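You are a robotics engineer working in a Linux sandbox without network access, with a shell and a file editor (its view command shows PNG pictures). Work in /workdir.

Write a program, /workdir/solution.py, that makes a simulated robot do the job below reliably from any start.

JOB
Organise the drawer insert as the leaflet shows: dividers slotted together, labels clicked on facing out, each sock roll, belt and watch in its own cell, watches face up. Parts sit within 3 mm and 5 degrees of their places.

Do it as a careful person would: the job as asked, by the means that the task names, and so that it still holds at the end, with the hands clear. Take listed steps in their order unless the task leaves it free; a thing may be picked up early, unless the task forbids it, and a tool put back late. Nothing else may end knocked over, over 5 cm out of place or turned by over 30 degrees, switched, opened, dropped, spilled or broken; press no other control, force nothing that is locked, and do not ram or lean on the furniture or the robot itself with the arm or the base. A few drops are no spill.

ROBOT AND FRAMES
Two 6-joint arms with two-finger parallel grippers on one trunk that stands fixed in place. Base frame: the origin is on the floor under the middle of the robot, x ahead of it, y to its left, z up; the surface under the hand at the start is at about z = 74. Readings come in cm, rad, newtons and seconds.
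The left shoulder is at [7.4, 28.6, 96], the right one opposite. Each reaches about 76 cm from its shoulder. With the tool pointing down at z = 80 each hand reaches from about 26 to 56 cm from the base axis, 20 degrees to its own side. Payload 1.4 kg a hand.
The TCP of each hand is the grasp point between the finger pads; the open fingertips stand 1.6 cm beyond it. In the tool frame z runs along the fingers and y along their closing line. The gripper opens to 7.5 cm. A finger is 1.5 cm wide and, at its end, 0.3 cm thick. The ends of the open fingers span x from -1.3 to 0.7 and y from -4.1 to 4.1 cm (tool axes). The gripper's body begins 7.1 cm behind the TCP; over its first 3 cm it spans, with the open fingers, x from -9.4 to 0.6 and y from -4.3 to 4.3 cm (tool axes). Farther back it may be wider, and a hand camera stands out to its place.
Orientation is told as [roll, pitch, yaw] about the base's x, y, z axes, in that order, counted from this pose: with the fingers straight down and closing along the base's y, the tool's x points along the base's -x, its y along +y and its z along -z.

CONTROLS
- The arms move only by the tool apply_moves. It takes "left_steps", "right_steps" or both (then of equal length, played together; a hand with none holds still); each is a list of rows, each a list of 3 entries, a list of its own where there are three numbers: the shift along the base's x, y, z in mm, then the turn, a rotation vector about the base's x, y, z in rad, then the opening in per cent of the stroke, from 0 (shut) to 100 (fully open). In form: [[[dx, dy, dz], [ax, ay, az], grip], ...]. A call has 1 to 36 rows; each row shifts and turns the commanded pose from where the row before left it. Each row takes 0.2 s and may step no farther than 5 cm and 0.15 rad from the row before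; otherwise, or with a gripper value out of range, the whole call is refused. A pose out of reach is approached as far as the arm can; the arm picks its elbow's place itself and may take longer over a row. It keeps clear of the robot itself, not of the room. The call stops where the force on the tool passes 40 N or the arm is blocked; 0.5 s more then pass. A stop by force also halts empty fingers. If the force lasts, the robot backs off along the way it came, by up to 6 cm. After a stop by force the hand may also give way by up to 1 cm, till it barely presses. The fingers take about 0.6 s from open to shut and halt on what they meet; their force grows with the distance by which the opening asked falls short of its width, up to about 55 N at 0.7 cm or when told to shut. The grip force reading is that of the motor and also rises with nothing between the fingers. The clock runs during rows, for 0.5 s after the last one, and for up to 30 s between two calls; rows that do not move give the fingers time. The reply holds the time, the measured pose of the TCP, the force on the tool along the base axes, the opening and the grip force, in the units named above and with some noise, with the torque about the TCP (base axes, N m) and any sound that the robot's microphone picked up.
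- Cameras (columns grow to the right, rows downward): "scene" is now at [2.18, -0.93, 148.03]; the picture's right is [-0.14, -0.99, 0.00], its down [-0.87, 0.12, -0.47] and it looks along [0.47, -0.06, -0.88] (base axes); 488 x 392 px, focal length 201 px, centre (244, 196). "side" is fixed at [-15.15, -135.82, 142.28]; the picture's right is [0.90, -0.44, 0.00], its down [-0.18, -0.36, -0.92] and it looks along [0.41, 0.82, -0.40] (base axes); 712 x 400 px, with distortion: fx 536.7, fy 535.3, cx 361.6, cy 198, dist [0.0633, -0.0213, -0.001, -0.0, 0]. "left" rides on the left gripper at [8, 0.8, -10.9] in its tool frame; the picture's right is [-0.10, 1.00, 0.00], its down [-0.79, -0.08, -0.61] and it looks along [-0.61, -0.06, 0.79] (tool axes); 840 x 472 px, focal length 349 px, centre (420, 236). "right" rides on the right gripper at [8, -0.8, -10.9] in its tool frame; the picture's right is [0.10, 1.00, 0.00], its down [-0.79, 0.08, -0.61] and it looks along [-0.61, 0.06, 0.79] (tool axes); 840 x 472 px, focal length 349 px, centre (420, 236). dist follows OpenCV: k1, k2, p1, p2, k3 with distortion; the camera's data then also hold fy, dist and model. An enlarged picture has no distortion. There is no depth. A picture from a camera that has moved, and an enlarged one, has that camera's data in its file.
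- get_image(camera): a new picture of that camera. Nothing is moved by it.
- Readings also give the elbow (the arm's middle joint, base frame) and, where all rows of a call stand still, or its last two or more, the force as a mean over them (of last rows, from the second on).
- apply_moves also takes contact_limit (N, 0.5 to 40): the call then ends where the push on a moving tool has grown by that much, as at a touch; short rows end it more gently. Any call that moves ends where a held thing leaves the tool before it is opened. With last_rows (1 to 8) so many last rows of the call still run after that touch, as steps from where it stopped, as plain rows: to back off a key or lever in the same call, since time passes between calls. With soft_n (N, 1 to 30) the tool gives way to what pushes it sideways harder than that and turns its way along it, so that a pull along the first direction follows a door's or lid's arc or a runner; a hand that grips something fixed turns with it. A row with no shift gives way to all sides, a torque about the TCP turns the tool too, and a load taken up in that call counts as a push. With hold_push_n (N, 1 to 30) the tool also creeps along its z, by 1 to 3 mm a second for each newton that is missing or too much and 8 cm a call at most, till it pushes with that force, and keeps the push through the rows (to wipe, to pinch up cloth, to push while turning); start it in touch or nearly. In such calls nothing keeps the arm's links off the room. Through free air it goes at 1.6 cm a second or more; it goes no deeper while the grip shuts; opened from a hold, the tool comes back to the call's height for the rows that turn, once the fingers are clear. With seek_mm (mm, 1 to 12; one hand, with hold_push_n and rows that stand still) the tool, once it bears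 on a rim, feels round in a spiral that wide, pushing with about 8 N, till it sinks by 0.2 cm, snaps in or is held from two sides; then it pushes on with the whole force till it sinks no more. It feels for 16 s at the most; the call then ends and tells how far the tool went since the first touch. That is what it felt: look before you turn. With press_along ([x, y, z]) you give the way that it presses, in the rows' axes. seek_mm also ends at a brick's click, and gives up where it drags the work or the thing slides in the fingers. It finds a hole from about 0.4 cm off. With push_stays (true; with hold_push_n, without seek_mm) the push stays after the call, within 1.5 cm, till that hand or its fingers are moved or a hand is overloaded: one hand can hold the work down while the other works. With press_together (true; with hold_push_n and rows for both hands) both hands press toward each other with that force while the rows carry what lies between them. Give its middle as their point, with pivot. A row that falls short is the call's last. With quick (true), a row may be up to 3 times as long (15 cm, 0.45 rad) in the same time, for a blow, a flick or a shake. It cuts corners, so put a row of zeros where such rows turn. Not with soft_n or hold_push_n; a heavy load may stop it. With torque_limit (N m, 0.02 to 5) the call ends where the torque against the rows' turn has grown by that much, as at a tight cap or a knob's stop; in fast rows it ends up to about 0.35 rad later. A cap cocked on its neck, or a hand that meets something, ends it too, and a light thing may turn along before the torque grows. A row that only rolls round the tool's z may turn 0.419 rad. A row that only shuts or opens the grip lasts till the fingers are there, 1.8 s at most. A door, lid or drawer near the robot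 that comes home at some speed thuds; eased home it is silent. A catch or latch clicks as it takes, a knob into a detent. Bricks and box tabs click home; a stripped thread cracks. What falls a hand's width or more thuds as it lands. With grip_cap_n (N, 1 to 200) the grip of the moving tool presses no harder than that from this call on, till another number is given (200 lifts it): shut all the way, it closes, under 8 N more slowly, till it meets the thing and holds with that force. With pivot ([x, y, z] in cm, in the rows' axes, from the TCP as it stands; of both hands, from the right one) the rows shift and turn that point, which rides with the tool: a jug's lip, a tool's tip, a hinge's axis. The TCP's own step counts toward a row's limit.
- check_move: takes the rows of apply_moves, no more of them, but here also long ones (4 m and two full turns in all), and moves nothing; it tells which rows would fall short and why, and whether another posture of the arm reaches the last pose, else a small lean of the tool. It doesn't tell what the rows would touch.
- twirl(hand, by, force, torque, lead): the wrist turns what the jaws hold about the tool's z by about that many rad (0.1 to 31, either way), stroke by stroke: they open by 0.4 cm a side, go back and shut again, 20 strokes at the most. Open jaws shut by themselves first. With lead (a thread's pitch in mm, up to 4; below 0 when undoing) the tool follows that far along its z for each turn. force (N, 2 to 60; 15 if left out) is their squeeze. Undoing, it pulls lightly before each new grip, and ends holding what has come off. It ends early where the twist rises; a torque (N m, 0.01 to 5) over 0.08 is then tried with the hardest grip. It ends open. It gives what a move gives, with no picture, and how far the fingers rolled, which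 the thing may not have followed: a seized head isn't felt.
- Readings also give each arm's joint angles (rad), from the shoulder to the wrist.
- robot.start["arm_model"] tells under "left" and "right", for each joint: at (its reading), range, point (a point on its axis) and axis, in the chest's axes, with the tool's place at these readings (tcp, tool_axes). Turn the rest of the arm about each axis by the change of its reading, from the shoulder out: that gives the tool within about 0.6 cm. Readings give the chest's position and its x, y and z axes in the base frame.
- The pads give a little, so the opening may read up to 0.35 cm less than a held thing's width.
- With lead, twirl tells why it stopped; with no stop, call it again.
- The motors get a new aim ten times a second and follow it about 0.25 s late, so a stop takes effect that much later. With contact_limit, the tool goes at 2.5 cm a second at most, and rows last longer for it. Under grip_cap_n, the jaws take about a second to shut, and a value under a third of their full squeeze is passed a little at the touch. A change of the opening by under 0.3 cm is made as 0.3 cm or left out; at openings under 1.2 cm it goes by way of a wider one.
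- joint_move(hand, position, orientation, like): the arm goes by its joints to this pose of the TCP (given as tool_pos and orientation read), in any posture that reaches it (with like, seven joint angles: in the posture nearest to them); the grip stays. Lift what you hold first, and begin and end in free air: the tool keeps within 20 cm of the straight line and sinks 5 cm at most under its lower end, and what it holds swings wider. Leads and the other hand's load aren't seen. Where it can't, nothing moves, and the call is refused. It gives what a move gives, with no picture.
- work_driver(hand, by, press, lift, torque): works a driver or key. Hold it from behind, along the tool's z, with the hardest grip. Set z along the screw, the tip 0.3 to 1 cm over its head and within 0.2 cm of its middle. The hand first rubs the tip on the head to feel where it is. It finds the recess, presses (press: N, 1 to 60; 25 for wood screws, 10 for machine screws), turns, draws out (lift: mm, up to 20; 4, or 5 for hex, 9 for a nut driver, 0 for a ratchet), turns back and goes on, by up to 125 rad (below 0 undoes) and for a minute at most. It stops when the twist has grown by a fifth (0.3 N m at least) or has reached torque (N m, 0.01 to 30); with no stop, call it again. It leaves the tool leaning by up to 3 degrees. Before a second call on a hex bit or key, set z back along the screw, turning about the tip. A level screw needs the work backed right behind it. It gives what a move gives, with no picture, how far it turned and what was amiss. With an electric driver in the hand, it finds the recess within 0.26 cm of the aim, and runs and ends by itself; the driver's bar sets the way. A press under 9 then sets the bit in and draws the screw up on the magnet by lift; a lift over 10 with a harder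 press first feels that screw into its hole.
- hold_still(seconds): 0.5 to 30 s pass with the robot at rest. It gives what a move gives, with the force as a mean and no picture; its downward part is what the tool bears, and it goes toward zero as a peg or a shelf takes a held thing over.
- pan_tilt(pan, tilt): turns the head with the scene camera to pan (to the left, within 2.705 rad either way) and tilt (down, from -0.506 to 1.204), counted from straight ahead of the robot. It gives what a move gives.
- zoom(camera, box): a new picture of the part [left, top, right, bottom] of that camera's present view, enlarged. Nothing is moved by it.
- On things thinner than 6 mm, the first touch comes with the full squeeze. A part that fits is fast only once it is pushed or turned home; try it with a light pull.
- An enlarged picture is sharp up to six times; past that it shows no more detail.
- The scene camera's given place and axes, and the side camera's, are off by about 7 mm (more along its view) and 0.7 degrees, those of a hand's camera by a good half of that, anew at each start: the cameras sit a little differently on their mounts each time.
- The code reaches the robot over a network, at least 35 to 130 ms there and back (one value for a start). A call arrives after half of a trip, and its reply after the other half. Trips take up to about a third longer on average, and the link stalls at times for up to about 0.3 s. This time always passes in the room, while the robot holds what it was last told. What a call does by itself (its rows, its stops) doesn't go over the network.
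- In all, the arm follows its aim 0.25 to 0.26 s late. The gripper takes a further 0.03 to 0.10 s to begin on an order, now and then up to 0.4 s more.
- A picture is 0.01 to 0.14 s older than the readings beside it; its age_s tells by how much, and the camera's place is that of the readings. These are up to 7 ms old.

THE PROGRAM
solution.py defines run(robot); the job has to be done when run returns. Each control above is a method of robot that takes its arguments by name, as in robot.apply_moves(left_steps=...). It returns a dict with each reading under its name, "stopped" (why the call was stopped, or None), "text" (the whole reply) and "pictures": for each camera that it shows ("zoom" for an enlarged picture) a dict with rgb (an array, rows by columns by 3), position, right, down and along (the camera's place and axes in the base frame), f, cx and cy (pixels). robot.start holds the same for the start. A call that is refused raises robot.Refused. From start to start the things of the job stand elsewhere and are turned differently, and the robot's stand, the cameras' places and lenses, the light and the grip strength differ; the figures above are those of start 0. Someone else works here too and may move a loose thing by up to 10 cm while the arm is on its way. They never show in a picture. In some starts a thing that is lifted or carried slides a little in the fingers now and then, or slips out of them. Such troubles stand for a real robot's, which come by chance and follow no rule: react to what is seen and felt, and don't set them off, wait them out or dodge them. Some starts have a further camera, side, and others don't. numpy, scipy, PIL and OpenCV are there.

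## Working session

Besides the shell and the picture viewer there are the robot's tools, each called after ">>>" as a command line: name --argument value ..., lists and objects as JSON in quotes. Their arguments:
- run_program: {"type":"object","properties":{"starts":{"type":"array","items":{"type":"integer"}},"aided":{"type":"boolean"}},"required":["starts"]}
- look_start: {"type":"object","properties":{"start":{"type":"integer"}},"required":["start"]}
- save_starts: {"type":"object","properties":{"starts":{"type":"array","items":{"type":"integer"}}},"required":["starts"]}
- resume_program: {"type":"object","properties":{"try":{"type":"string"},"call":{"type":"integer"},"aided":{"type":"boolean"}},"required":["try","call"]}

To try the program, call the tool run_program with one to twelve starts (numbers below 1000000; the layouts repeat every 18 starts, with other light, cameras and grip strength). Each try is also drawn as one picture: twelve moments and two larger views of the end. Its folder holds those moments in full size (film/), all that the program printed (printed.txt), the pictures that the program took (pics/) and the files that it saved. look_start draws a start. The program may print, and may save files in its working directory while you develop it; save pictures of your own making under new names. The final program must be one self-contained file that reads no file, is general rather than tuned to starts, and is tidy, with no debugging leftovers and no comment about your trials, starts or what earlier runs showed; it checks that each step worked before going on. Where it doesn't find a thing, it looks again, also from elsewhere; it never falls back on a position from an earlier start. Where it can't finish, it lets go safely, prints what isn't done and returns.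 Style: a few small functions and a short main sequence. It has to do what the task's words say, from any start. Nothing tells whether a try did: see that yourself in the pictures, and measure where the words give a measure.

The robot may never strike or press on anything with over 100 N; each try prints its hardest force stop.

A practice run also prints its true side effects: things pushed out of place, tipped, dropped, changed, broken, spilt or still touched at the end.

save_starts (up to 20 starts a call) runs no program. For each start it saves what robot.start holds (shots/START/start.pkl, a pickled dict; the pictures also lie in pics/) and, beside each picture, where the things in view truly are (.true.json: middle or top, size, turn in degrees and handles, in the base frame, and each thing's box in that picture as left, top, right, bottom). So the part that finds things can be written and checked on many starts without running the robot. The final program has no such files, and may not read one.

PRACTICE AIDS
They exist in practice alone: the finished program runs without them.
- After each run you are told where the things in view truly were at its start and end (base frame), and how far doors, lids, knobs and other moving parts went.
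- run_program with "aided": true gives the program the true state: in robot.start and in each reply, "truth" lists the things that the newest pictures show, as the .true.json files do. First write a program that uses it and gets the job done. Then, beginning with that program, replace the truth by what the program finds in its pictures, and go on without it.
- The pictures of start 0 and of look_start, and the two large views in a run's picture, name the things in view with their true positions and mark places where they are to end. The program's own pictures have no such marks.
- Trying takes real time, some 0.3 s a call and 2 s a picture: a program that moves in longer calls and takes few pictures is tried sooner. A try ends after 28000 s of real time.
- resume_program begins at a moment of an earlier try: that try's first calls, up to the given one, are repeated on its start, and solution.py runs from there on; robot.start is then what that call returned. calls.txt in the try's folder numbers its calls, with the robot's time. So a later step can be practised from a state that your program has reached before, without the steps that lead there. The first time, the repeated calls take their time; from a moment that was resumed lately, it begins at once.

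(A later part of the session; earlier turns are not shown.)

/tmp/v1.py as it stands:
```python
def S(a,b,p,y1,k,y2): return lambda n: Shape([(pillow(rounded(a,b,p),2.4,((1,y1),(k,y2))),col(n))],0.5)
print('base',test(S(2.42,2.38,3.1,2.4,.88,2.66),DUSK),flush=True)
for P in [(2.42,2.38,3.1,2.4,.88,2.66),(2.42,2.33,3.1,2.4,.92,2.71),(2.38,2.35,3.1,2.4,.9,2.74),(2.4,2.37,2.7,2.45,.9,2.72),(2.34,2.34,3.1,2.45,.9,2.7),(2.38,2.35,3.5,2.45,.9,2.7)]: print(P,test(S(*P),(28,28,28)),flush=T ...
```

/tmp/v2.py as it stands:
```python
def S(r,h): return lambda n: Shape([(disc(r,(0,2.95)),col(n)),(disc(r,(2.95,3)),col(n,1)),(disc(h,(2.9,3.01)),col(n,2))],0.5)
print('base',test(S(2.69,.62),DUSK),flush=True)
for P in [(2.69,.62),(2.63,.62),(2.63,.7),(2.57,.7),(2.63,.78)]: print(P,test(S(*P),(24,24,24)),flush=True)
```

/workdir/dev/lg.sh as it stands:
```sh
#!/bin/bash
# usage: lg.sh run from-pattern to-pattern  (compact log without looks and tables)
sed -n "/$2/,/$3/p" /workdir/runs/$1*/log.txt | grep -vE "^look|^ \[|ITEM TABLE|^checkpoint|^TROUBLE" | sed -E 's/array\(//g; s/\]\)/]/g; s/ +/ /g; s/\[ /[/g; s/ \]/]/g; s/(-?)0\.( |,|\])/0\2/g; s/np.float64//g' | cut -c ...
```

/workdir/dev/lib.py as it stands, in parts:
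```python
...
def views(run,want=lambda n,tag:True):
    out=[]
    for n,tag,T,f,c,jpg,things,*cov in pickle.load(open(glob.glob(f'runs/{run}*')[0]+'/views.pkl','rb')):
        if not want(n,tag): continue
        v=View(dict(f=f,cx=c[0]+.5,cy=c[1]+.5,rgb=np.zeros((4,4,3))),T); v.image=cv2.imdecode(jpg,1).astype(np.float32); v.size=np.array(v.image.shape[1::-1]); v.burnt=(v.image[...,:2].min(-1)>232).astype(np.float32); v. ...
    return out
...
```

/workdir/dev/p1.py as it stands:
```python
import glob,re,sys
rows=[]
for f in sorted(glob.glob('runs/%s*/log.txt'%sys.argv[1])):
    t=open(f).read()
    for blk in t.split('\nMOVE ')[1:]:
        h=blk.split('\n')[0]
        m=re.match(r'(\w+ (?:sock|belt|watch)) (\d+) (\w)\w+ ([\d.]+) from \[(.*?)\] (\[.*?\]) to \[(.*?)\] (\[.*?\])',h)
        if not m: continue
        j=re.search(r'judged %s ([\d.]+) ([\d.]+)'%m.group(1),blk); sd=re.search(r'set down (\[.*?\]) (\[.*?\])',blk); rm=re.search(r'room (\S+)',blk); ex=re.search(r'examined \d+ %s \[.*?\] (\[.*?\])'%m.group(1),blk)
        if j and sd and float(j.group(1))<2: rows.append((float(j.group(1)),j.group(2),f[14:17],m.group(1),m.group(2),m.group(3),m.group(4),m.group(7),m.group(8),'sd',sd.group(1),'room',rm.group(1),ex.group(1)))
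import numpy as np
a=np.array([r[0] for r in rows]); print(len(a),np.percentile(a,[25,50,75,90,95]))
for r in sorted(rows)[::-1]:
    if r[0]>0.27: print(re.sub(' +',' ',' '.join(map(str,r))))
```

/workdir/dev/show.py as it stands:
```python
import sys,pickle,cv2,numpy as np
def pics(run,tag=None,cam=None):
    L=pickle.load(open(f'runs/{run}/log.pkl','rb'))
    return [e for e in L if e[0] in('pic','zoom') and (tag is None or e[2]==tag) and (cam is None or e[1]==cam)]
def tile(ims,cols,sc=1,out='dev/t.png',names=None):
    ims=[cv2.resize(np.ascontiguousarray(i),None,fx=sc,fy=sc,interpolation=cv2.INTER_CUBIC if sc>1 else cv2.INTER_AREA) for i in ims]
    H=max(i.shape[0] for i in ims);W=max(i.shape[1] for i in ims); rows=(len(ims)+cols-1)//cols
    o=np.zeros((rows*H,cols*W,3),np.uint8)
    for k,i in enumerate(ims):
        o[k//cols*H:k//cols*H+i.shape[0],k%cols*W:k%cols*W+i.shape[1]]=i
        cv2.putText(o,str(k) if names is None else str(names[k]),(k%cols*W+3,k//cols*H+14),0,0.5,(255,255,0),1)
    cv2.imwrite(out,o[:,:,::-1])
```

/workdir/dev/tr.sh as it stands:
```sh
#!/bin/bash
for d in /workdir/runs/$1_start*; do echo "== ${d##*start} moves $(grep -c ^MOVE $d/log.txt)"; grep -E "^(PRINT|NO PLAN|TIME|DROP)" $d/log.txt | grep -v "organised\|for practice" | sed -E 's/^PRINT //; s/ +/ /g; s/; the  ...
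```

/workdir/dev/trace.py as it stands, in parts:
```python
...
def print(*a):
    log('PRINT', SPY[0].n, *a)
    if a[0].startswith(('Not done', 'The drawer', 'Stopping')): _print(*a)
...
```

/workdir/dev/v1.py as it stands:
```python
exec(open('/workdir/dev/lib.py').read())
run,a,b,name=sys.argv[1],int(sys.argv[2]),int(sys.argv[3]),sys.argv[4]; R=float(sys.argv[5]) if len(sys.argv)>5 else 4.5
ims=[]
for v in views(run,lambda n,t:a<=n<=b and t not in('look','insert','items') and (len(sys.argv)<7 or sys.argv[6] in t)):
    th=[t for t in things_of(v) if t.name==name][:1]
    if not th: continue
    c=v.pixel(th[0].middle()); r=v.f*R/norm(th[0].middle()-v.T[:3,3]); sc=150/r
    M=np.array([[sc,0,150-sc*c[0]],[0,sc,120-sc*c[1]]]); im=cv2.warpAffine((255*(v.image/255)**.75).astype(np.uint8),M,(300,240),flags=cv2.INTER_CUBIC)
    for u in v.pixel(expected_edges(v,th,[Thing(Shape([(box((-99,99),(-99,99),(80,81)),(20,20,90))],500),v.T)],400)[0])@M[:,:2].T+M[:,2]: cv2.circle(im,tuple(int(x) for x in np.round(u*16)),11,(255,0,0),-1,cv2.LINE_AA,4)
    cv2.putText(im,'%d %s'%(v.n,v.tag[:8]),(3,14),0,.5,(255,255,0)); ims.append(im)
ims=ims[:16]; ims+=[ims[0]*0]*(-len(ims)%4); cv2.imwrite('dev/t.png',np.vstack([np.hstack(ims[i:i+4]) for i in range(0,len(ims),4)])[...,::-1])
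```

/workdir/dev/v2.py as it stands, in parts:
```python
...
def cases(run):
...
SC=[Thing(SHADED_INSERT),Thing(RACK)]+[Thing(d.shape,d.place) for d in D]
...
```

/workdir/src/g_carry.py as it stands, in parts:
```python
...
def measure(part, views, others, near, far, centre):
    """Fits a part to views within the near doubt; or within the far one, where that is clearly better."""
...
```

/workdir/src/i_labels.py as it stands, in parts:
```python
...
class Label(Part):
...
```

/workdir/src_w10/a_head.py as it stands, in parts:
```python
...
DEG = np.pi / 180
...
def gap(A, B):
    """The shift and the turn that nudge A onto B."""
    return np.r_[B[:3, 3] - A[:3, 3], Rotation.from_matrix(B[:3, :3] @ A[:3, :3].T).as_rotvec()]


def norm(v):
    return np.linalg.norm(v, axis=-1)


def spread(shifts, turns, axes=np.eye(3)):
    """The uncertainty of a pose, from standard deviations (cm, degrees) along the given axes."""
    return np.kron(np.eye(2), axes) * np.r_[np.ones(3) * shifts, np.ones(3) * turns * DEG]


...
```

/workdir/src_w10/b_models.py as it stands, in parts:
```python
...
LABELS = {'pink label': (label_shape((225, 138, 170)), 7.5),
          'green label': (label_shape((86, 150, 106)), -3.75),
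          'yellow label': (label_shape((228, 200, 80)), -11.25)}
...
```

```bash
cd /workdir; dev/tr.sh 033 | uniq -f1 -c | cut -c5-; grep -h "^DRAG" runs/033*/log.txt | sed 's/  */ /g' | wc -l; grep -h -A8 "^DRAG" runs/033*/log.txt | grep "DRAG\|judged" | sed 's/  */ /g' | cut -c1-100 | head -50; python dev/p1.py 033 | head -1
```

```text
  1 == 100 moves 23
  1 == 101 moves 30
  1 564 white sock: it is not where it was
  1 1028 blue watch: it is not where it was
  1 == 102 moves 28
  1 == 103 moves 26
  1 == 105 moves 28
  1 == 107 moves 21
 10 268 pink label: it was not found
  1 1165 Not done: pink label
  1 == 109 moves 28
  2 565 white sock: it is not where it was
  1 == 111 moves 23
  1 == 96 moves 25
  2 427 green label: it does not click on; trying again
  1 689 pink sock: it is not where it was
  1 == 97 moves 26
  1 == 98 moves 28
  1 633 grey sock: the left arm stopped: row 1 (row 1: the arm would meet the robot's body; short by 0.3 cm and 0.
  1 == 99 moves 26
  1 873 brown belt: the fingers did not catch it
17
DRAG black sock 606 [0.31 0.27] ('left', '[yaw -135 lean 0]')
 judged black sock 0.87 0.6 False
DRAG black sock 629 [-0.45 -0.74] ('left', '[yaw -120 lean 0]')
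 judged black sock 0.08 3.7 True
DRAG white sock 653 [ 0.29 -0.25] ('left', '[yaw -30 lean 20]')
 judged white sock 10.89 88.5 False
DRAG black sock 830 [-0.12 0.48] ('left', '[yaw -120 lean 0]')
 judged black sock 0.01 0.5 True
DRAG black belt 844 [ 0.29 -0.16] ('left', '[yaw -60 lean 20]')
 judged black belt 0.09 0.0 True
DRAG yellow label 457 [-1.83 -5.4 ] ('left', '[yaw 15 lean 40]')
DRAG grey sock 724 [-0.03 -0.42] ('left', '[yaw -75 lean 10]')
 judged grey sock 0.07 0.9 True
DRAG white sock 676 [-0.27 -0.18] ('left', '[yaw -30 lean 20]')
 judged white sock 0.12 1.4 True
DRAG pink sock 828 [ 0.63 -0.07] ('left', '[yaw -60 lean 30]')
 judged pink sock 0.09 0.8 True
DRAG pink label 276 [-3.43 -0.68] ('left', '[yaw 75 lean 20]')
DRAG black sock 661 [-0.02 0.37] ('left', '[yaw -135 lean 0]')
 judged black sock 0.14 0.5 True
DRAG teal sock 779 [-0.27 -0.14] ('left', '[yaw -135 lean 0]')
 judged teal sock 0.24 0.5 True
DRAG white sock 646 [0.24 0.2 ] ('left', '[yaw -45 lean 20]')
 judged white sock 0.18 1.4 True
DRAG cream belt 1022 [-0.04 0.36] ('right', '[yaw -60 lean 0]')
 judged cream belt 0.18 0.0 True
DRAG yellow label 455 [-4.64 -1.58] ('left', '[yaw -0 lean 20]')
DRAG brown belt 943 [ 0.06 -0.32] ('left', '[yaw -135 lean 0]')
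 judged brown belt 0.06 0.0 True
DRAG black sock 664 [0.13 0.33] ('left', '[yaw -120 lean 0]')
 judged black sock 0.08 0.4 True
145 [0.08 0.13 0.16 0.26 0.33]
```

```bash
cd /workdir && dev/lg.sh 033_start107 "leads pink" "leads green" 190 | grep -v "insert 0" | head -40; ls runs/033_start107/film | head -20
```

```text
 leads pink label [(5, [22., 43.]), (6, [-1., -22.]), (2, [4., -23.])]
 located pink label 0.0 0.0 0.0
 leads pink label []
 leads pink label [(3, [28., 46.])]
 leads pink label [(7, [30, 46.])]
 leads pink label []
 leads pink label []
 leads pink label []
 leads pink label []
 leads pink label [(2, [-4., -20])]
PRINT 268 pink label: it was not found
 leads pink label [(5, [31., 46.]), (9, [1., -22.])]
 leads pink label [(7, [30, 46.])]
 leads pink label [(9, [30, 46.])]
 leads pink label [(7, [30, 46.])]
 leads pink label []
 leads pink label []
 leads pink label []
 leads pink label []
 leads pink label []
PRINT 289 pink label: it was not found
 leads pink label [(6, [31., 46.]), (7, [-1., -22.]), (2, [4., -22.])]
 leads pink label [(6, [30, 46.])]
 leads pink label [(9, [30, 46.])]
 leads pink label [(8, [30, 46.])]
 leads pink label []
 leads pink label []
 leads pink label []
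 leads pink label []
 leads pink label [(2, [-6., -20])]
PRINT 310 pink label: it was not found
 leads pink label [(5, [31., 46.]), (6, [-1., -22.]), (2, [4., -22.])]
 leads pink label [(6, [30, 46.])]
 leads pink label [(8, [30, 46.])]
 leads pink label [(8, [30, 46.])]
 leads pink label []
 leads pink label []
 leads pink label []
 leads pink label []
 leads pink label [(2, [-4., -21.])]
00_0s.png
01_57s.png
02_156s.png
03_254s.png
04_391s.png
05_599s.png
06_929s.png
07_1152s.png
08_1433s.png
09_1765s.png
10_2422s.png
11_2710s.png
```

```bash
cd /workdir && dev/lg.sh 031_start89 "leads pink" "MOVE pink" 190 | head -5; f=$(grep -l "judged white sock 10.89" runs/033*/log.txt); echo $f; r=${f#runs/}; r=${r%/log.txt}; dev/lg.sh $r "DRAG white" "MOVE grey" 170 | grep -v "insert 0" | head -20; cat dev/c1.py; python dev/c1.py runs/$r 654 672; python - <<'EOF'
exec(open('/workdir/dev/lib.py').read())
V=views('033_start107',lambda n,t:t=='pink label')[:3]
a=cv2.imread('runs/033_start107/pics/000_scene.png')
cv2.imwrite('dev/t.png',np.vstack([np.hstack([cv2.resize(i,(560,315)) for i in r]) for r in ([a,V[0].image[...,::-1]],[V[1].image[...,::-1],V[2].image[...,::-1]])]))
EOF
```

```text
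 leads pink label [(5, [22., 44.]), (7, [0, -22.]), (5, [4., -22.])]
 leads pink label [(7, [22., 44.])]
 fit_label 1.39
 located pink label 0.61 0.74 ([21.45, 43.94, -0.25], [0.97, -0.24, 0.02], [0.02, 0.01, -1.])
MOVE pink label 258 left 4.4 from [21.45 43.94 -0.25] [yaw -14 lean 46] to [2. 28. 0.9] [yaw 90 lean 15] set_down t 478.2
runs/033_start102/log.txt
DRAG white sock 653 [0.29 -0.25] ('left', '[yaw -30 lean 20]')
 item white sock [1.06 0.93] at [0.06 3.83 0.84] [0.06 0.08 0.04] [1. 0 0]
 examined 680 white sock [1.06 0.93] [0.08 3.77 3.24] up 1.00
 judged white sock 10.89 88.5 False
MOVE white sock 680 left 5.6 from [0.08 3.77 0.8] [yaw -88 lean 35] to [8. 11.25 1.4] [yaw -0 lean 35] set_down t 1414.3
 item white sock [1.12 1.] at [0.07 3.85 0.8] [-0.01 0.08 0] [0 0 0]
 picked 691 width 5.5 of 5.6 force 16.6 [0.03 -0.03 -0.01]
 measure white sock (0.58, [0.01, -0.08, -0.12], [0 , 0.1, 0]) (0.32, [0.82, 0.02, 0], [-0.1, -20.9, 0])
 set down [0.06 -0.11 -0.02] [-0.04 -0.11 -0.18]
 room 0.34
 item white sock [0.94 0.95] at [8.03 11.15 0.82] [0.03 -0.1 0.02] [-1. 1. -1.]
 examined 719 white sock [0.94 0.95] [8.05 11.18 3.21] up 1.00
 judged white sock 0.08 0.9 True
MOVE grey sock 719 right 4.9 from [-10.87 -30.88 -0.17] [yaw 90 lean 1] to [-10 -30 0.15] [yaw -0 lean 0] set_down t 1312.0
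import pickle,sys,numpy as np
np.set_printoptions(precision=2,suppress=True,linewidth=170)
C=pickle.load(open(f'/workdir/runs/{sys.argv[1]}/calls.pkl','rb')); a,b=int(sys.argv[2]),int(sys.argv[3])
for n,name,kw,r in C:
    if a<=n<=b:
        s='right' if 'right_steps' in kw or kw.get('hand')=='right' else 'left' if 'left_steps' in kw or kw.get('hand')=='left' else None
        if not s: print(n,name,kw.get('camera','')); continue
        rows=kw.get(s+'_steps',[[[0,0,0],[0,0,0],0]])
        print(n,'%.1f'%r['time'],s[0],len(rows),'d',np.sum([x[0] for x in rows],0).round(1),(np.sum([x[1] for x in rows],0)*57.3).round(1),'g%.1f'%(rows[-1][2]*.075),'->',np.array(r[s+'_tool_pos']),'F',np.array(r[s+'_wrist_force']).round(),'w',r[s+'_width'],r[s+'_grasp_force'],r.get('stopped') or '',r.get('heard') or '')Traceback (most recent call last):
  File "/workdir/dev/c1.py", line 3, in <module>
    C=pickle.load(open(f'/workdir/runs/{sys.argv[1]}/calls.pkl','rb')); a,b=int(sys.argv[2]),int(sys.argv[3])
                  ~~~~^^^^^^^^^^^^^^^^^^^^^^^^^^^^^^^^^^^^^^^^^^^^^^^
FileNotFoundError: [Errno 2] No such file or directory: '/workdir/runs/runs/033_start102/calls.pkl'
[ WARN:0@0.549] global loadsave.cpp:1063 imwrite_ Unsupported depth image for selected encoder is fallbacked to CV_8U.
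```

View /workdir/dev/t.png

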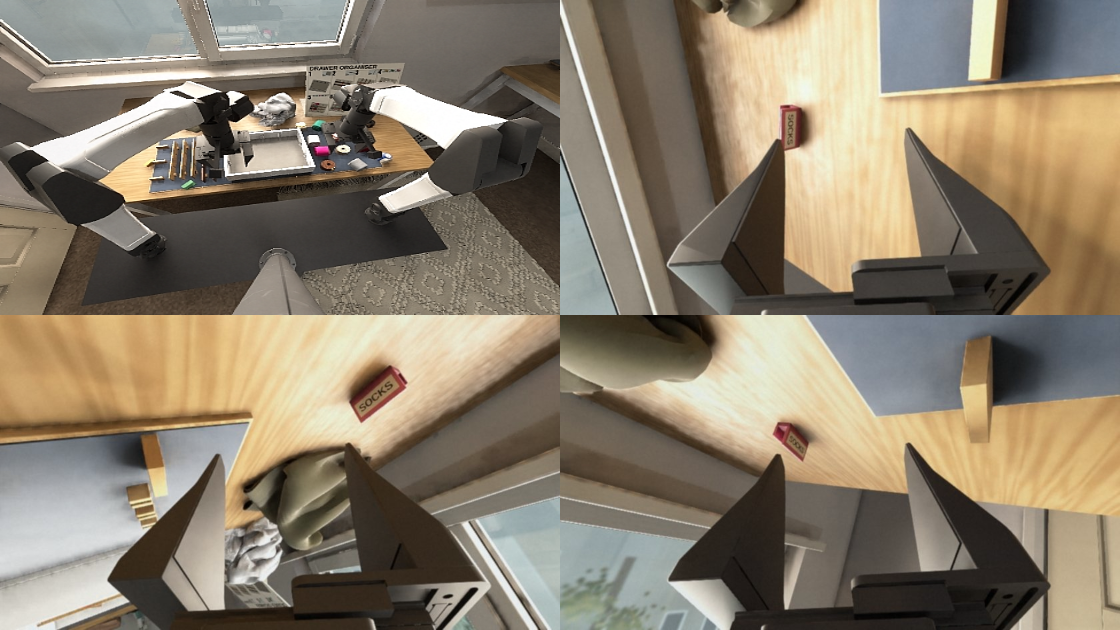

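```bash
cd /workdir && for s in 101 109 96; do grep -v "^look\|insert 0\|^TROUBLE" runs/033_start$s/log.txt | grep -B2 -A3 "not where" | grep -v "judged\|^--" | sed 's/  */ /g' | cut -c1-125; done; grep -v "^look\|insert 0\|^TROUBLE" runs/027_start37/log.txt | grep -B2 -A2 "not where" | sed 's/array//g; s/  */ /g' | cut -c1-190; dev/lg.sh 033_start96 "MOVE green.*click" "leads yellow" 150 | grep -v "insert 0"; grep -h -B4 -A3 "meet the robot" runs/033_start98/log.txt | grep -v "^look\|TROUBLE" | sed 's/array//g; s/  */ /g' | cut -c1-200;  grep -h -B4 "PRINT.*not catch" runs/033_start99/log.txt | grep -v "^look\|TROUBLE" | sed 's/array//g; s/  */ /g' | cut -c1-200
```

```text
MOVE white sock 560 right 4.9 from [ 6.3 -21.98 0.07] [yaw 84 lean 28] to [ 0. -3.75 0.95] [yaw 90 lean 28] set_down t 1136.1
 item white sock [1.06 0.94] at [ 4.15 -20.05 0.08] [-2.15 1.93 0.01] [ 0. -2. 1.]
PRINT 564 white sock: it is not where it was
 item white sock [1.08 0.9 ] at [ 4.14 -19.91 0.07] [-2.16 2.07 0.06] [ 0. -2. 2.]
 examined 574 white sock [1.08 0.9 ] [ 4.21 -19.93 2.47] up 1.00
 item white sock [1.08 0.93] at [ 4.16 -19.95 0.08] [-0.05 -0.02 0.08] [-1. 1. -0.]
MOVE blue watch 1024 right 4.45 from [-13.16 -44.64 -0.06] [yaw 58 lean 33] to [ 0. -11.25 0.95] [yaw 90 lean 20] set_down t 
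 item blue watch [-0.13 0.18] at [-13.08 -44.68 -0.07] [ 0.08 -0.04 -0.01] [-2. 0. -2.]
PRINT 1028 blue watch: it is not where it was
 item blue watch [0.61 0.65] at [-13.15 -44.66 -0.04] [ 0.02 -0.02 0.02] [-1. -0. 1.]
 examined 1038 blue watch [0.61 0.65] [-13.13 -45.19 2.12] up 0.97
MOVE white sock 562 right 5.6 from [ 6.4 -21.95 0.05] [yaw -5 lean 44] to [ 8. 11.25 1.4 ] [yaw -0 lean 46] set_down t 1075.0
 item white sock [0.16 0.25] at [ 6.57 -22. -0.04] [ 0.16 -0.04 -0.1 ] [ 1. 3. -4.]
PRINT 565 white sock: it is not where it was
 item white sock [0.84 0.67] at [ 6.49 -21.93 0.08] [0.08 0.02 0.08] [ 2. -3. 1.]
 examined 574 white sock [0.84 0.67] [ 6.45 -22.07 2.47] up 1.00
MOVE white sock 574 right 5.6 from [ 6.45 -22.07 0. ] [yaw -3 lean 46] to [ 8. 11.25 1.9 ] [yaw -0 lean 46] set_down t 1133.0
 item white sock [0.09 0.23] at [ 6.38 -22.04 -0.01] [-0.07 0.03 -0.01] [ 1. -0. -2.]
PRINT 577 white sock: it is not where it was
 item white sock [0.82 0.64] at [ 6.53 -21.97 0.06] [0.09 0.1 0.06] [ 3. -2. -0.]
 examined 586 white sock [0.82 0.64] [ 6.45 -22.08 2.46] up 1.00
MOVE pink sock 684 right 4.9 from [ -2.23 -22.05 0.06] [yaw 84 lean 35] to [8. 3.75 0.95] [yaw 90 lean 35] set_down t 1345.4
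 item pink sock [-1.55 -0.99] at [ -2.23 -22.05 0.06] [0. 0. 0.] [0. 0. 0.]
PRINT 689 pink sock: it is not where it was
 item pink sock [-1.54 -0.96] at [ -1.71 -21.66 -0.01] [ 0.52 0.4 -0.01] [-0. 0. 9.]
 examined 699 pink sock [1.16 0.94] [ 7.35 -22.36 2.38] up 1.00
 item pink sock [1.21 0.93] at [ 7.37 -22.37 0.1 ] [ 0.02 -0.01 0.1 ] [-1. -2. -0.]
MOVE back long divider 51 left 0.4 from [ 2. 20.5 2. ] [yaw -0 lean 24] to [4. 0. 2.8] [yaw -90 lean 24] slot_divider t 149.1
 measure back long divider (0.39, ([-0.13, -0.01, 0.1 ]), ([-0.1, 0.3, 0.1])) (0.27, ([ 0.12, 0.04, -1.01]), ([-0.1, 3.7, -0. ]))
PRINT 59 back long divider: it is not where it was
 measure back long divider (0.74, ([ 0.14, 0.01, -0.11]), ([-0.1, -0.2, -0. ])) (0.66, ([ 0.15, 0. , -0.12]), ([-0.1, -0.1, -0.1]))
MOVE back long divider 71 left 0.4 from [ 2.02 20.49 1.99] [yaw 0 lean 30] to [4. 0. 2.8] [yaw -90 lean 30] slot_divider t 200.8
--
 measure pink sock (0.09, ([-0.03, -1.19, -0.05]), ([-0.4, -0.1, 4.3])) (0.13, ([ 1.84, -1.54, -0. ]), ([0.3, 0.2, 3.9]))
 item pink sock share 0.13 colour 8.0 at [ -1.92 -22.3 3.52] 173.1
PRINT 399 pink sock: it is not where it was
 measure teal sock (0.93, ([-0.03, 0.01, 0.02]), ([0. , 0.1, 0.1]))
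 item teal sock share 0.93 colour 0.5 at [ 14.98 -30.76 0.09] 0.6
--
 measure pink sock (0.11, ([-0.11, -0.79, -0.04]), ([-0.4, 0.1, -1.1])) (0.05, ([ 1.82, -0.79, -0.02]), ([-0.2, 0.4, 2.6]))
 item pink sock share 0.11 colour 8.5 at [ -3.55 -21.76 3.43] 170.9
PRINT 428 pink sock: it is not where it was
 measure teal sock (0.93, ([-0.02, 0.01, 0.02]), ([0.1, 0.2, 0. ]))
 item teal sock share 0.93 colour 0.5 at [ 14.94 -30.75 0.13] 0.5
--
 measure pink sock (0.0, ([0.03, 0.01, 0. ]), ([ 0. , 0. , -0.5])) (0.15, ([ 1.32, -1.48, 0. ]), ([-0.5, 0. , 2.4]))
 item pink sock share 0.15 colour 2.4 at [ -2.03 -22.5 3.43] 175.2
PRINT 535 pink sock: it is not where it was
 measure black belt (0.72, ([ 0.05, -0.06, -0.09]), ([-0.3, 0.2, -0. ])) (0.61, ([-0.04, 0.02, 0.02]), ([-0.2, 0.2, 0. ]))
 item black belt share 0.72 colour 1.9 at [ 16.56 -45.33 -1.34] -0.2
--
 measure pink sock (0.11, ([0.22, 0.32, 0.01]), ([ 0., -0., 4.])) (0.2, ([ 0.92, -2.42, -0.02]), ([ 0.6, -0.9, 2.7]))
 item pink sock share 0.20 colour 2.7 at [ -2.53 -23.4 3.37] 174.5
PRINT 548 pink sock: it is not where it was
 measure black belt (0.75, ([ 0.06, -0.06, -0.08]), ([-0.4, 0.1, -0. ])) (0.66, ([-0.01, 0.01, 0.01]), ([-0.2, 0. , -0. ]))
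 item black belt share 0.75 colour 1.8 at [ 16.61 -45.39 -1.42] -0.2
--
 measure blue watch (0.23, ([0.13, 0.21, 0.03]), ([-0.2, -0.3, 1.8])) (0.21, ([ 0.66, 0.97, -0.02]), ([-0.3, 0.7, 4.2]))
 item blue watch share 0.23 colour 4.6 at [ -5.02 -27.46 0. ] 146.0
PRINT 795 blue watch: it is not where it was
 measure pink sock (0.78, ([ 0.13, -0.05, -0.03]), ([-0.7, -1.4, 1.1])) (0.69, ([ 0.13, -0.04, -0.03]), ([-0.6, -1.4, 1.1]))
 item pink sock share 0.78 colour 1.6 at [ -3.11 -21.1 3.17] 174.5
--
 measure blue watch (0.26, ([-0.15, -0.13, 0.03]), ([ 0.1, 0.1, -0.1])) (0.2, ([ 0.27, 0.58, -0.04]), ([-0.1, 1. , 17.1]))
 item blue watch share 0.26 colour 5.9 at [ -5.24 -27.84 0.01] 143.0
PRINT 808 blue watch: it is not where it was
 measure pink sock (0.86, ([ 0.13, -0.03, -0.02]), ([-0.1, -1.6, 0.1]))
 item pink sock share 0.86 colour 1.6 at [ -2.98 -21.13 3.15] 174.5
--
 measure blue watch (0.24, ([-0.12, -0.07, -0. ]), ([0.3, 0.5, 1.8])) (0.19, ([-0.1 , -0. , 0.01]), ([0.2, 0. , 1.9]))
 item blue watch share 0.24 colour 4.7 at [ -5.33 -27.73 0.02] 146.9
PRINT 930 blue watch: it is not where it was
 measure pink sock (0.97, ([ 0.13, -0.02, -0.01]), ([-0.3, -1.3, 1.1]))
 item pink sock share 0.97 colour 1.3 at [ -2.61 -21.21 3.06] 174.8
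--
 measure blue watch (0.2, ([0.07, 0.18, 0.02]), ([-0.1, -0.3, -1.4])) (0.14, ([ 0.52, 0.88, -0.04]), ([-0.2, 0.5, 1.9]))
 item blue watch share 0.20 colour 5.0 at [ -5.12 -27.49 0.03] 143.5
PRINT 944 blue watch: it is not where it was
 measure pink sock (0.99, ([-0.01, -0.01, -0.02]), ([ 0. , -0.3, -0.6]))
 item pink sock share 0.99 colour 1.4 at [ -2.62 -21.22 3.04] 174.2
--
 measure blue watch (0.22, ([ 0.04, -0.38, 0. ]), ([-0.1, -0.2, 0.7])) (0.2, ([-0.06, 1.8 , -0. ]), ([ -0.4, 0.3, -10.2]))
 item blue watch share 0.22 colour 5.1 at [ -3.89 -28.42 0.03] -179.2
PRINT 983 blue watch: it is not where it was
 measure pink sock (0.98, ([ 0.05, -0.01, -0.02]), ([ 0.2, -0.4, 0.8]))
 item pink sock share 0.98 colour 1.3 at [ -2.56 -21.23 3.03] 174.9
MOVE green label 398 left 1.68 from [-0.06 15.47 5.98] [yaw 0 lean -0] to [-12.5 -3.75 6.] [yaw -90 lean -0] click_label t 772.8
 confirm 0.79 [0.06 0 -0.07] [-0.14 1.05 -0.14]
 picked 408 width 1.6 of 1.68 force 53.8 [0.07 -0.02 -0.08]
 measure green label (-0.24, [0 , -0.31, -0.17], [-9.6, -1.7, 0.3]) (-1.02, [-0.06, 2.51, 0.28], [1.8, 1.7, 0.7])
 straddle [0.1 0.09 0.07] [0.25 0.12 0.19]
 press 5 [0.1 0 -0.01] [-0.04 0.15 0.23] [1.2, -2.2, 7.0] 
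 press 11 [0.08 -0.03 -0.14] [-0.1 0.26 0.21] [-1.4, 1.5, 10.9] 
 press 17 [0.06 -0.04 -0.24] [-0.21 0.25 0.25] [-0.2, 3.0, 16.5] 
 press 23 [0.01 -0.07 -0.31] [-0.26 0.25 0.19] [-0.6, 0.6, 23.0] 
 press 29 [-0.01 -0.11 -0.42] [-0.27 0.36 0.25] [-0.8, 3.0, 28.4] 
PRINT 427 green label: it does not click on; trying again
 measure green label (0.01, [0.02, 0.1 , 0.17], [2.1, 0.9, 0.1]) (-0.87, [0.02, 1.98, 0.55], [1.6, 0.7, 0.2])
 straddle [0.14 0.08 0.05] [0.08 0.18 0.01]
 press 5 [0.13 -0.05 0.06] [-0.37 0.09 0.03] [0.3, 0.4, 6.9] 
 press 11 [0.06 -0.09 -0.07] [-0.49 0.2 0.02] [-1.5, 2.5, 12.3] 
 press 17 [0.03 -0.1 -0.16] [-0.49 0.31 0] [-1.5, 3.4, 17.9] 
 press 23 [0 -0.11 -0.2] [-0.5 0.28 -0.02] [-0.1, 1.8, 23.7] 
 press 29 [-0.05 -0.1 -0.36] [-0.39 0.43 0.12] [-0.3, 0.3, 28.5] 
PRINT 443 green label: it does not click on; trying again
 measure green label (0.25, [-0.04, 0.17, 0.17], [5.7, 1.1, -0.9]) (-0.64, [-0.01, 1.45, 0.47], [-6.3, 0.7, -0.4])
 straddle [0.05 0.13 -0.14] [0.06 0.09 -0.3]
 press 5 [0.03 -0.07 0.16] [-0.2 0.24 -0.18] [3.3, -4.2, 7.2] 
 press 11 [-0.03 -0.08 0.01] [-0.22 0.46 -0.2] [-1.3, 0.7, 11.9] 
# 457 apply_moves ['snap']
 press 17 [-0.05 -0.02 -0.15] [-0.23 0.43 -0.22] [-0.7, 0.2, 17.2] snap
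 leads yellow label [(3, [7., 38.]), (2, [18., -25.])]
checkpoint white_sock 619
MOVE grey sock 619 left 5.6 from [-10.98 -32.93 -0.09] [yaw -76 lean 35] to [ 0. 11.25 1.4 ] [yaw -0 lean 35] set_down t 1283.5
 item grey sock [0.97 0.86] at [-11.02 -32.88 -0.02] [-0.04 0.06 0.07] [ 0. -1. 0.]
# 633 apply_moves ["row 1 (row 1: the arm would meet the robot's body; short by 0.3 cm and 0.017 rad)"]
PRINT 633 grey sock: the left arm stopped: row 1 (row 1: the arm would meet the robot's body; short by 0.3 cm and 0.017 rad)
 insert 0.75 [ 0.01 0.01 -0.09]
MOVE brown belt 863 right 5.7 from [ -9.41 -21.95 -0.01] [yaw 0 lean 10] to [ 0. -3.75 0.95] [yaw 90 lean 10] set_down t 1747.3
 item brown belt [0.91 0.73] at [ -9.46 -22. 0.03] [-0.05 -0.05 0.04] [1. 1. 9.]
 picked 873 width 0.0 of 5.7 force 0.0 [-0.09 -0.1 -0.21]
PRINT 873 brown belt: the fingers did not catch it
```

```bash
cd /workdir && python dev/v1.py 033_start96 409 452 "green label" 4.5 measure; python -c "
import cv2; i=cv2.imread('/workdir/dev/t.png'); cv2.imwrite('/workdir/dev/t.png',i[:480])"; sed -n '/^def ground/,/^def likeness/p;/^def relief/,/^def label_blobs/p' src/c_vision2.py
```

```text
def ground(xy, rim=0.2):
    """The height of what a thing stands on at these places."""
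    x, y = np.moveaxis(np.asarray(xy)[..., :2], -1, 0)
    return np.where((abs(x) < 12) & (abs(y) < 15), FLOOR_Z,
                    np.where((abs(x - 2) < 17 + rim) & (abs(y) < 44 + rim), 0, TABLE_Z))


def likeness(view, shape, R, spots):
def relief(things, point):
    """A function that tells how high these things stand at places around a point."""
    view = View({'f': 2000, 'cx': 70, 'cy': 70, 'rgb': np.zeros((140, 140, 3))}, frame(DOWN, (*point[:2], 300)))
    depth = cast(view, things, mesh(range(140), range(140)))[0]
    heights = np.maximum(300 - depth, TABLE_Z).reshape(140, 140).astype(np.float32)
    return lambda xy: sample(heights, view.pixel(np.insert(xy, 2, 4, axis=-1)).round())


def colour_fit(views, thing):
    """How unlike a thing the views are where it lies, and how much less unlike than bare."""
    own, bare, area = resemblance(views, thing.shape, thing.T[None, :3, :3], thing.middle()[None])[:, 0]
    return (own + 0.05) / (area + 0.01), bare - own


def polish(views, shape, T, others, reach):
    """An item's pose as its edges fit from this far off, with a merit and the share of edges found."""
    leans = abs(T[2, :3]).max() < 0.997
    trial, free = Thing(shape, T), 0.15 + leans
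    if reach:
        match(views, [trial], others, spread([reach, reach, 0.3 * free], [8 * free, 8 * free, 14]), trial.middle())
    share = fit(views, [trial], others, spread([0.2, 0.2, 0.2 * free], [5 * free, 5 * free, 5]), trial.middle())[0]
    misfit, gain = colour_fit(views, trial)
    share -= 0.5 * max(0, abs(clearance([trial], others)) - 0.2) + 0.2 * max(0, misfit - 4)
    return Fit(share + 0.07 * gain - 0.06 * leans - 0.03 * (trial.T[2, 2] < 0.9), share, trial.T)


def fit_item(views, shape, sides, point, others):
    """The best pose of an item near a point, where it lies flat or leaning on any of these sides."""
    fits, centred, heights = [], shift(*-Thing(shape).middle()), relief(others, point)

    def resting(R, xy):
        body = skin(shape)[0] @ R.transpose(0, 2, 1)
        return R, np.c_[xy, (heights(xy[:, None] + 0.88 * body[..., :2]) - body[..., 2]).max(1)]

    def poses(X):
        tilt, yaw = [Rotation.from_rotvec(X[:, 2:] * k) for k in ((lean, lean, 0), (0, 0, 1.6))]
        return resting((tilt * yaw).as_matrix() @ side, point[:2] + 1.5 * X[:, :2])

    def score(X):
        R, middles = poses(X)
        own, bare, _ = resemblance(views, shape, R, middles)
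        return bare - own - 0.1 * middles[:, 2] - 0.02 * norm(X[:, :2]) ** 2

    def consider(turns, middles, reaches):
        fits.extend(polish(views, shape, frame(R, middle) @ centred, others, reach)
                    for R, middle in zip(turns, middles) for reach in reaches)
        return max(fits, key=lambda f: f.merit)

    for lean, side in itertools.product((0, 0.35), sides):
        T = consider(*poses(anneal(score, 5, 140)[None]), (0, 0.4, 0.4)).T @ inv(centred)
    consider([T[:3, :3] @ ry(k * 90 * DEG) for k in range(4)], [T[:3, 3]] * 4, (0, 0.3))
    return consider(*resting(np.array([rz(k * 30 * DEG) for k in range(6)]), np.tile(T[:2, 3], (6, 1))), (0.7,))


def item_poses(views, name, xy, turns):
    """The likeness of an item at these places, which lie close together, in its best turn; and that."""
    spots = np.c_[xy, ground(xy)]
    yaws = np.arange(1 if 'belt' in name else turns) * np.pi / turns
    sums = np.array([sum(likeness(view, ITEMS[name][0], rz(yaw), spots) for view in views) for yaw in yaws])
    scores = (sums[:, 0] - 0.3) / (sums[:, 1] + 0.15)
    return scores.max(0), yaws[scores.argmax(0)]


def refine_item(views, name, xy, reach):
    """The best pose of an item within reach of a place, and its likeness."""
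    for radius, turns in ((reach, 6), (reach / 3, 18)):
        spots = xy + mesh(*[np.linspace(-radius, radius, 7)] * 2)
        scores, yaws = item_poses(views, name, spots, turns)
        best = scores.argmax()
        xy = spots[best]
    return frame(rz(yaws[best]), np.r_[xy, ground(xy)]), scores[best]


def mottled(views, T):
    """Whether a sock's top is flecked; that tells the grey one from the white one in any light."""
    points = apply(T, np.insert(mesh(np.linspace(-1.3, 1.3, 33), np.linspace(-1.6, 1.6, 41)), 2, 4.7, axis=1))
    flecks = []
    for view in views:
        uv = view.pixel(points)
        if (view.shows(uv) & (sample(view.known, uv / 4)[:, 3] > apply(inv(view.T), points)[:, 2])).all():
            fine, coarse = [cv2.GaussianBlur(sample(view.tones, uv).reshape(41, 33, 3), (0, 0), s) for s in (1, 2.5)]
            flecks.append((fine - coarse)[4:-4, 4:-4, 0].std())
    return np.median(flecks or [0]) > 0.008


def find_items(views, names, xy):
    """Poses and likenesses of the named items among these places, no two in one place."""
    tiles = np.unique(xy // 11, axis=0, return_inverse=True)[1].ravel()
    scores, spots = np.full(len(xy), -9.0), []
    for name, k in itertools.product(names, np.unique(tiles)):
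        scores[tiles == k] = np.maximum(scores[tiles == k], item_poses(views, name, xy[tiles == k], 1)[0])
    for _ in range(len(names) + 2):
        spots.append(xy[scores.argmax()])
        scores[norm(xy - spots[-1]) < 4.4] = -9
    near = mesh(*[(-0.6, 0, 0.6)] * 2)
    table = np.array([[item_poses(views, name, p + near, 2)[0].max() for p in spots] for name in names])
    poses = {}
    for i, k in np.argwhere((table > table.max(0) - 2) & (table > -2) | (table == table.max(1)[:, None])):
        poses[i, k], table[i, k] = refine_item(views, names[i], spots[k], 0.9)
        if names[i] == ('white sock' if mottled(views, poses[i, k]) else 'grey sock'):
            table[i, k] -= 2.5
    chosen = zip(*linear_sum_assignment(table, maximize=True))
    log('ITEM TABLE', names, '\n', table.round(1), '\n', np.array(spots).round().T)
    return {names[i]: (poses[i, k], table[i, k]) for i, k in chosen if (i, k) in poses}


def label_blobs(view, name, distance=None):
```

View /workdir/dev/t.png

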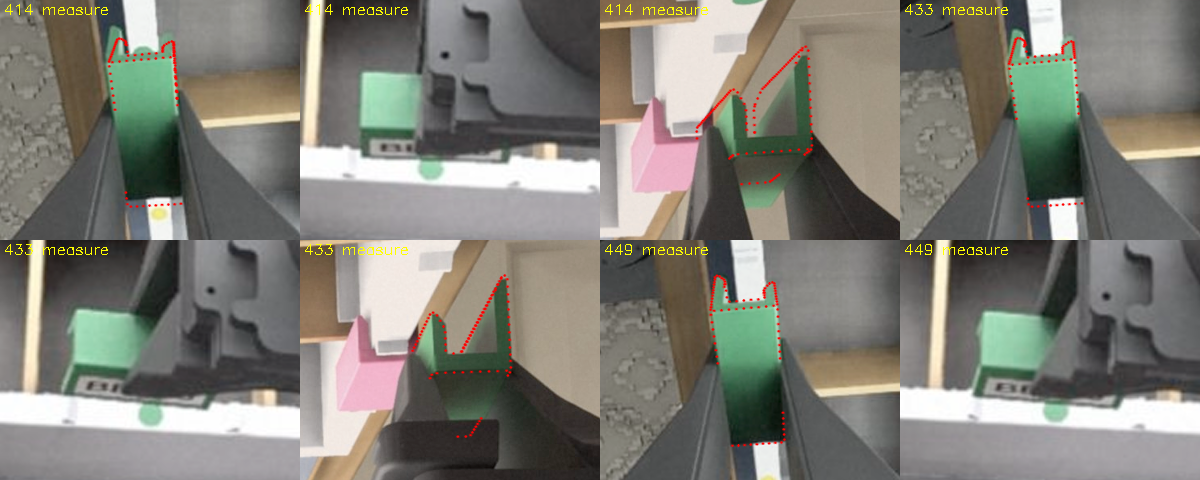

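```bash
cd /workdir && cat > dev/v6.py <<'EOF'
__name__='x'; exec(open('/workdir/dev/v2.py').read())
def keep(*a): pass
D=[]
for run in sorted(sum((glob.glob('runs/'+a+'*') for a in sys.argv[1:]),[])):
    run=run[5:]; out=[]
    for n,name,vs,T0,res in cases(run):
        r=[]
        for sl,tu in ((.12,3),(.07,1.5)):
            L=Label(name,LABELS[name][0],np.eye(4),T0); H=vs[0].cover[2].T; ax=H[:3,:3]
            s=measure(L,vs,SC,spread([sl,.04,sl],[.2*tu,tu,.2*tu],ax),spread([.5,.02,.5],[.1,12,.1],ax),H[:3,3]); r.append((s,L.T))
        x=gap(r[0][1],r[1][1]); D.append(r[1][0]-r[0][0])
        if norm(x[:3])>.13 or norm(x[3:])>3*DEG: out.append('%d%s '%(n,name[0])+' > '.join('%.2f (%.2f/%.0f)'%(s,norm(gap(T0,T)[:3]),norm(gap(T0,T)[3:])/DEG) for s,T in r))
    if out: print(run[9:],'; '.join(out),flush=True)
print(len(D),np.percentile(D,[5,25,50,75,95]))
EOF
(timeout 570 python dev/v6.py 033_start9 033_start11 033_start109 > /tmp/a.txt &  timeout 570 python dev/v6.py 033_start10[0-7]; wait; cat /tmp/a.txt)
```

```text
105 273p 0.36 (0.11/8) > 0.26 (0.81/11); 390g 1.06 (0.08/3) > 1.11 (0.08/0)
41 [-0.1  -0.01 -0.    0.    0.01]
96 414g -0.16 (0.24/7) > 0.06 (0.07/1); 449g 0.19 (0.22/6) > 0.08 (0.07/2)
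46 [-0.03 -0.   -0.    0.01  0.1 ]
```

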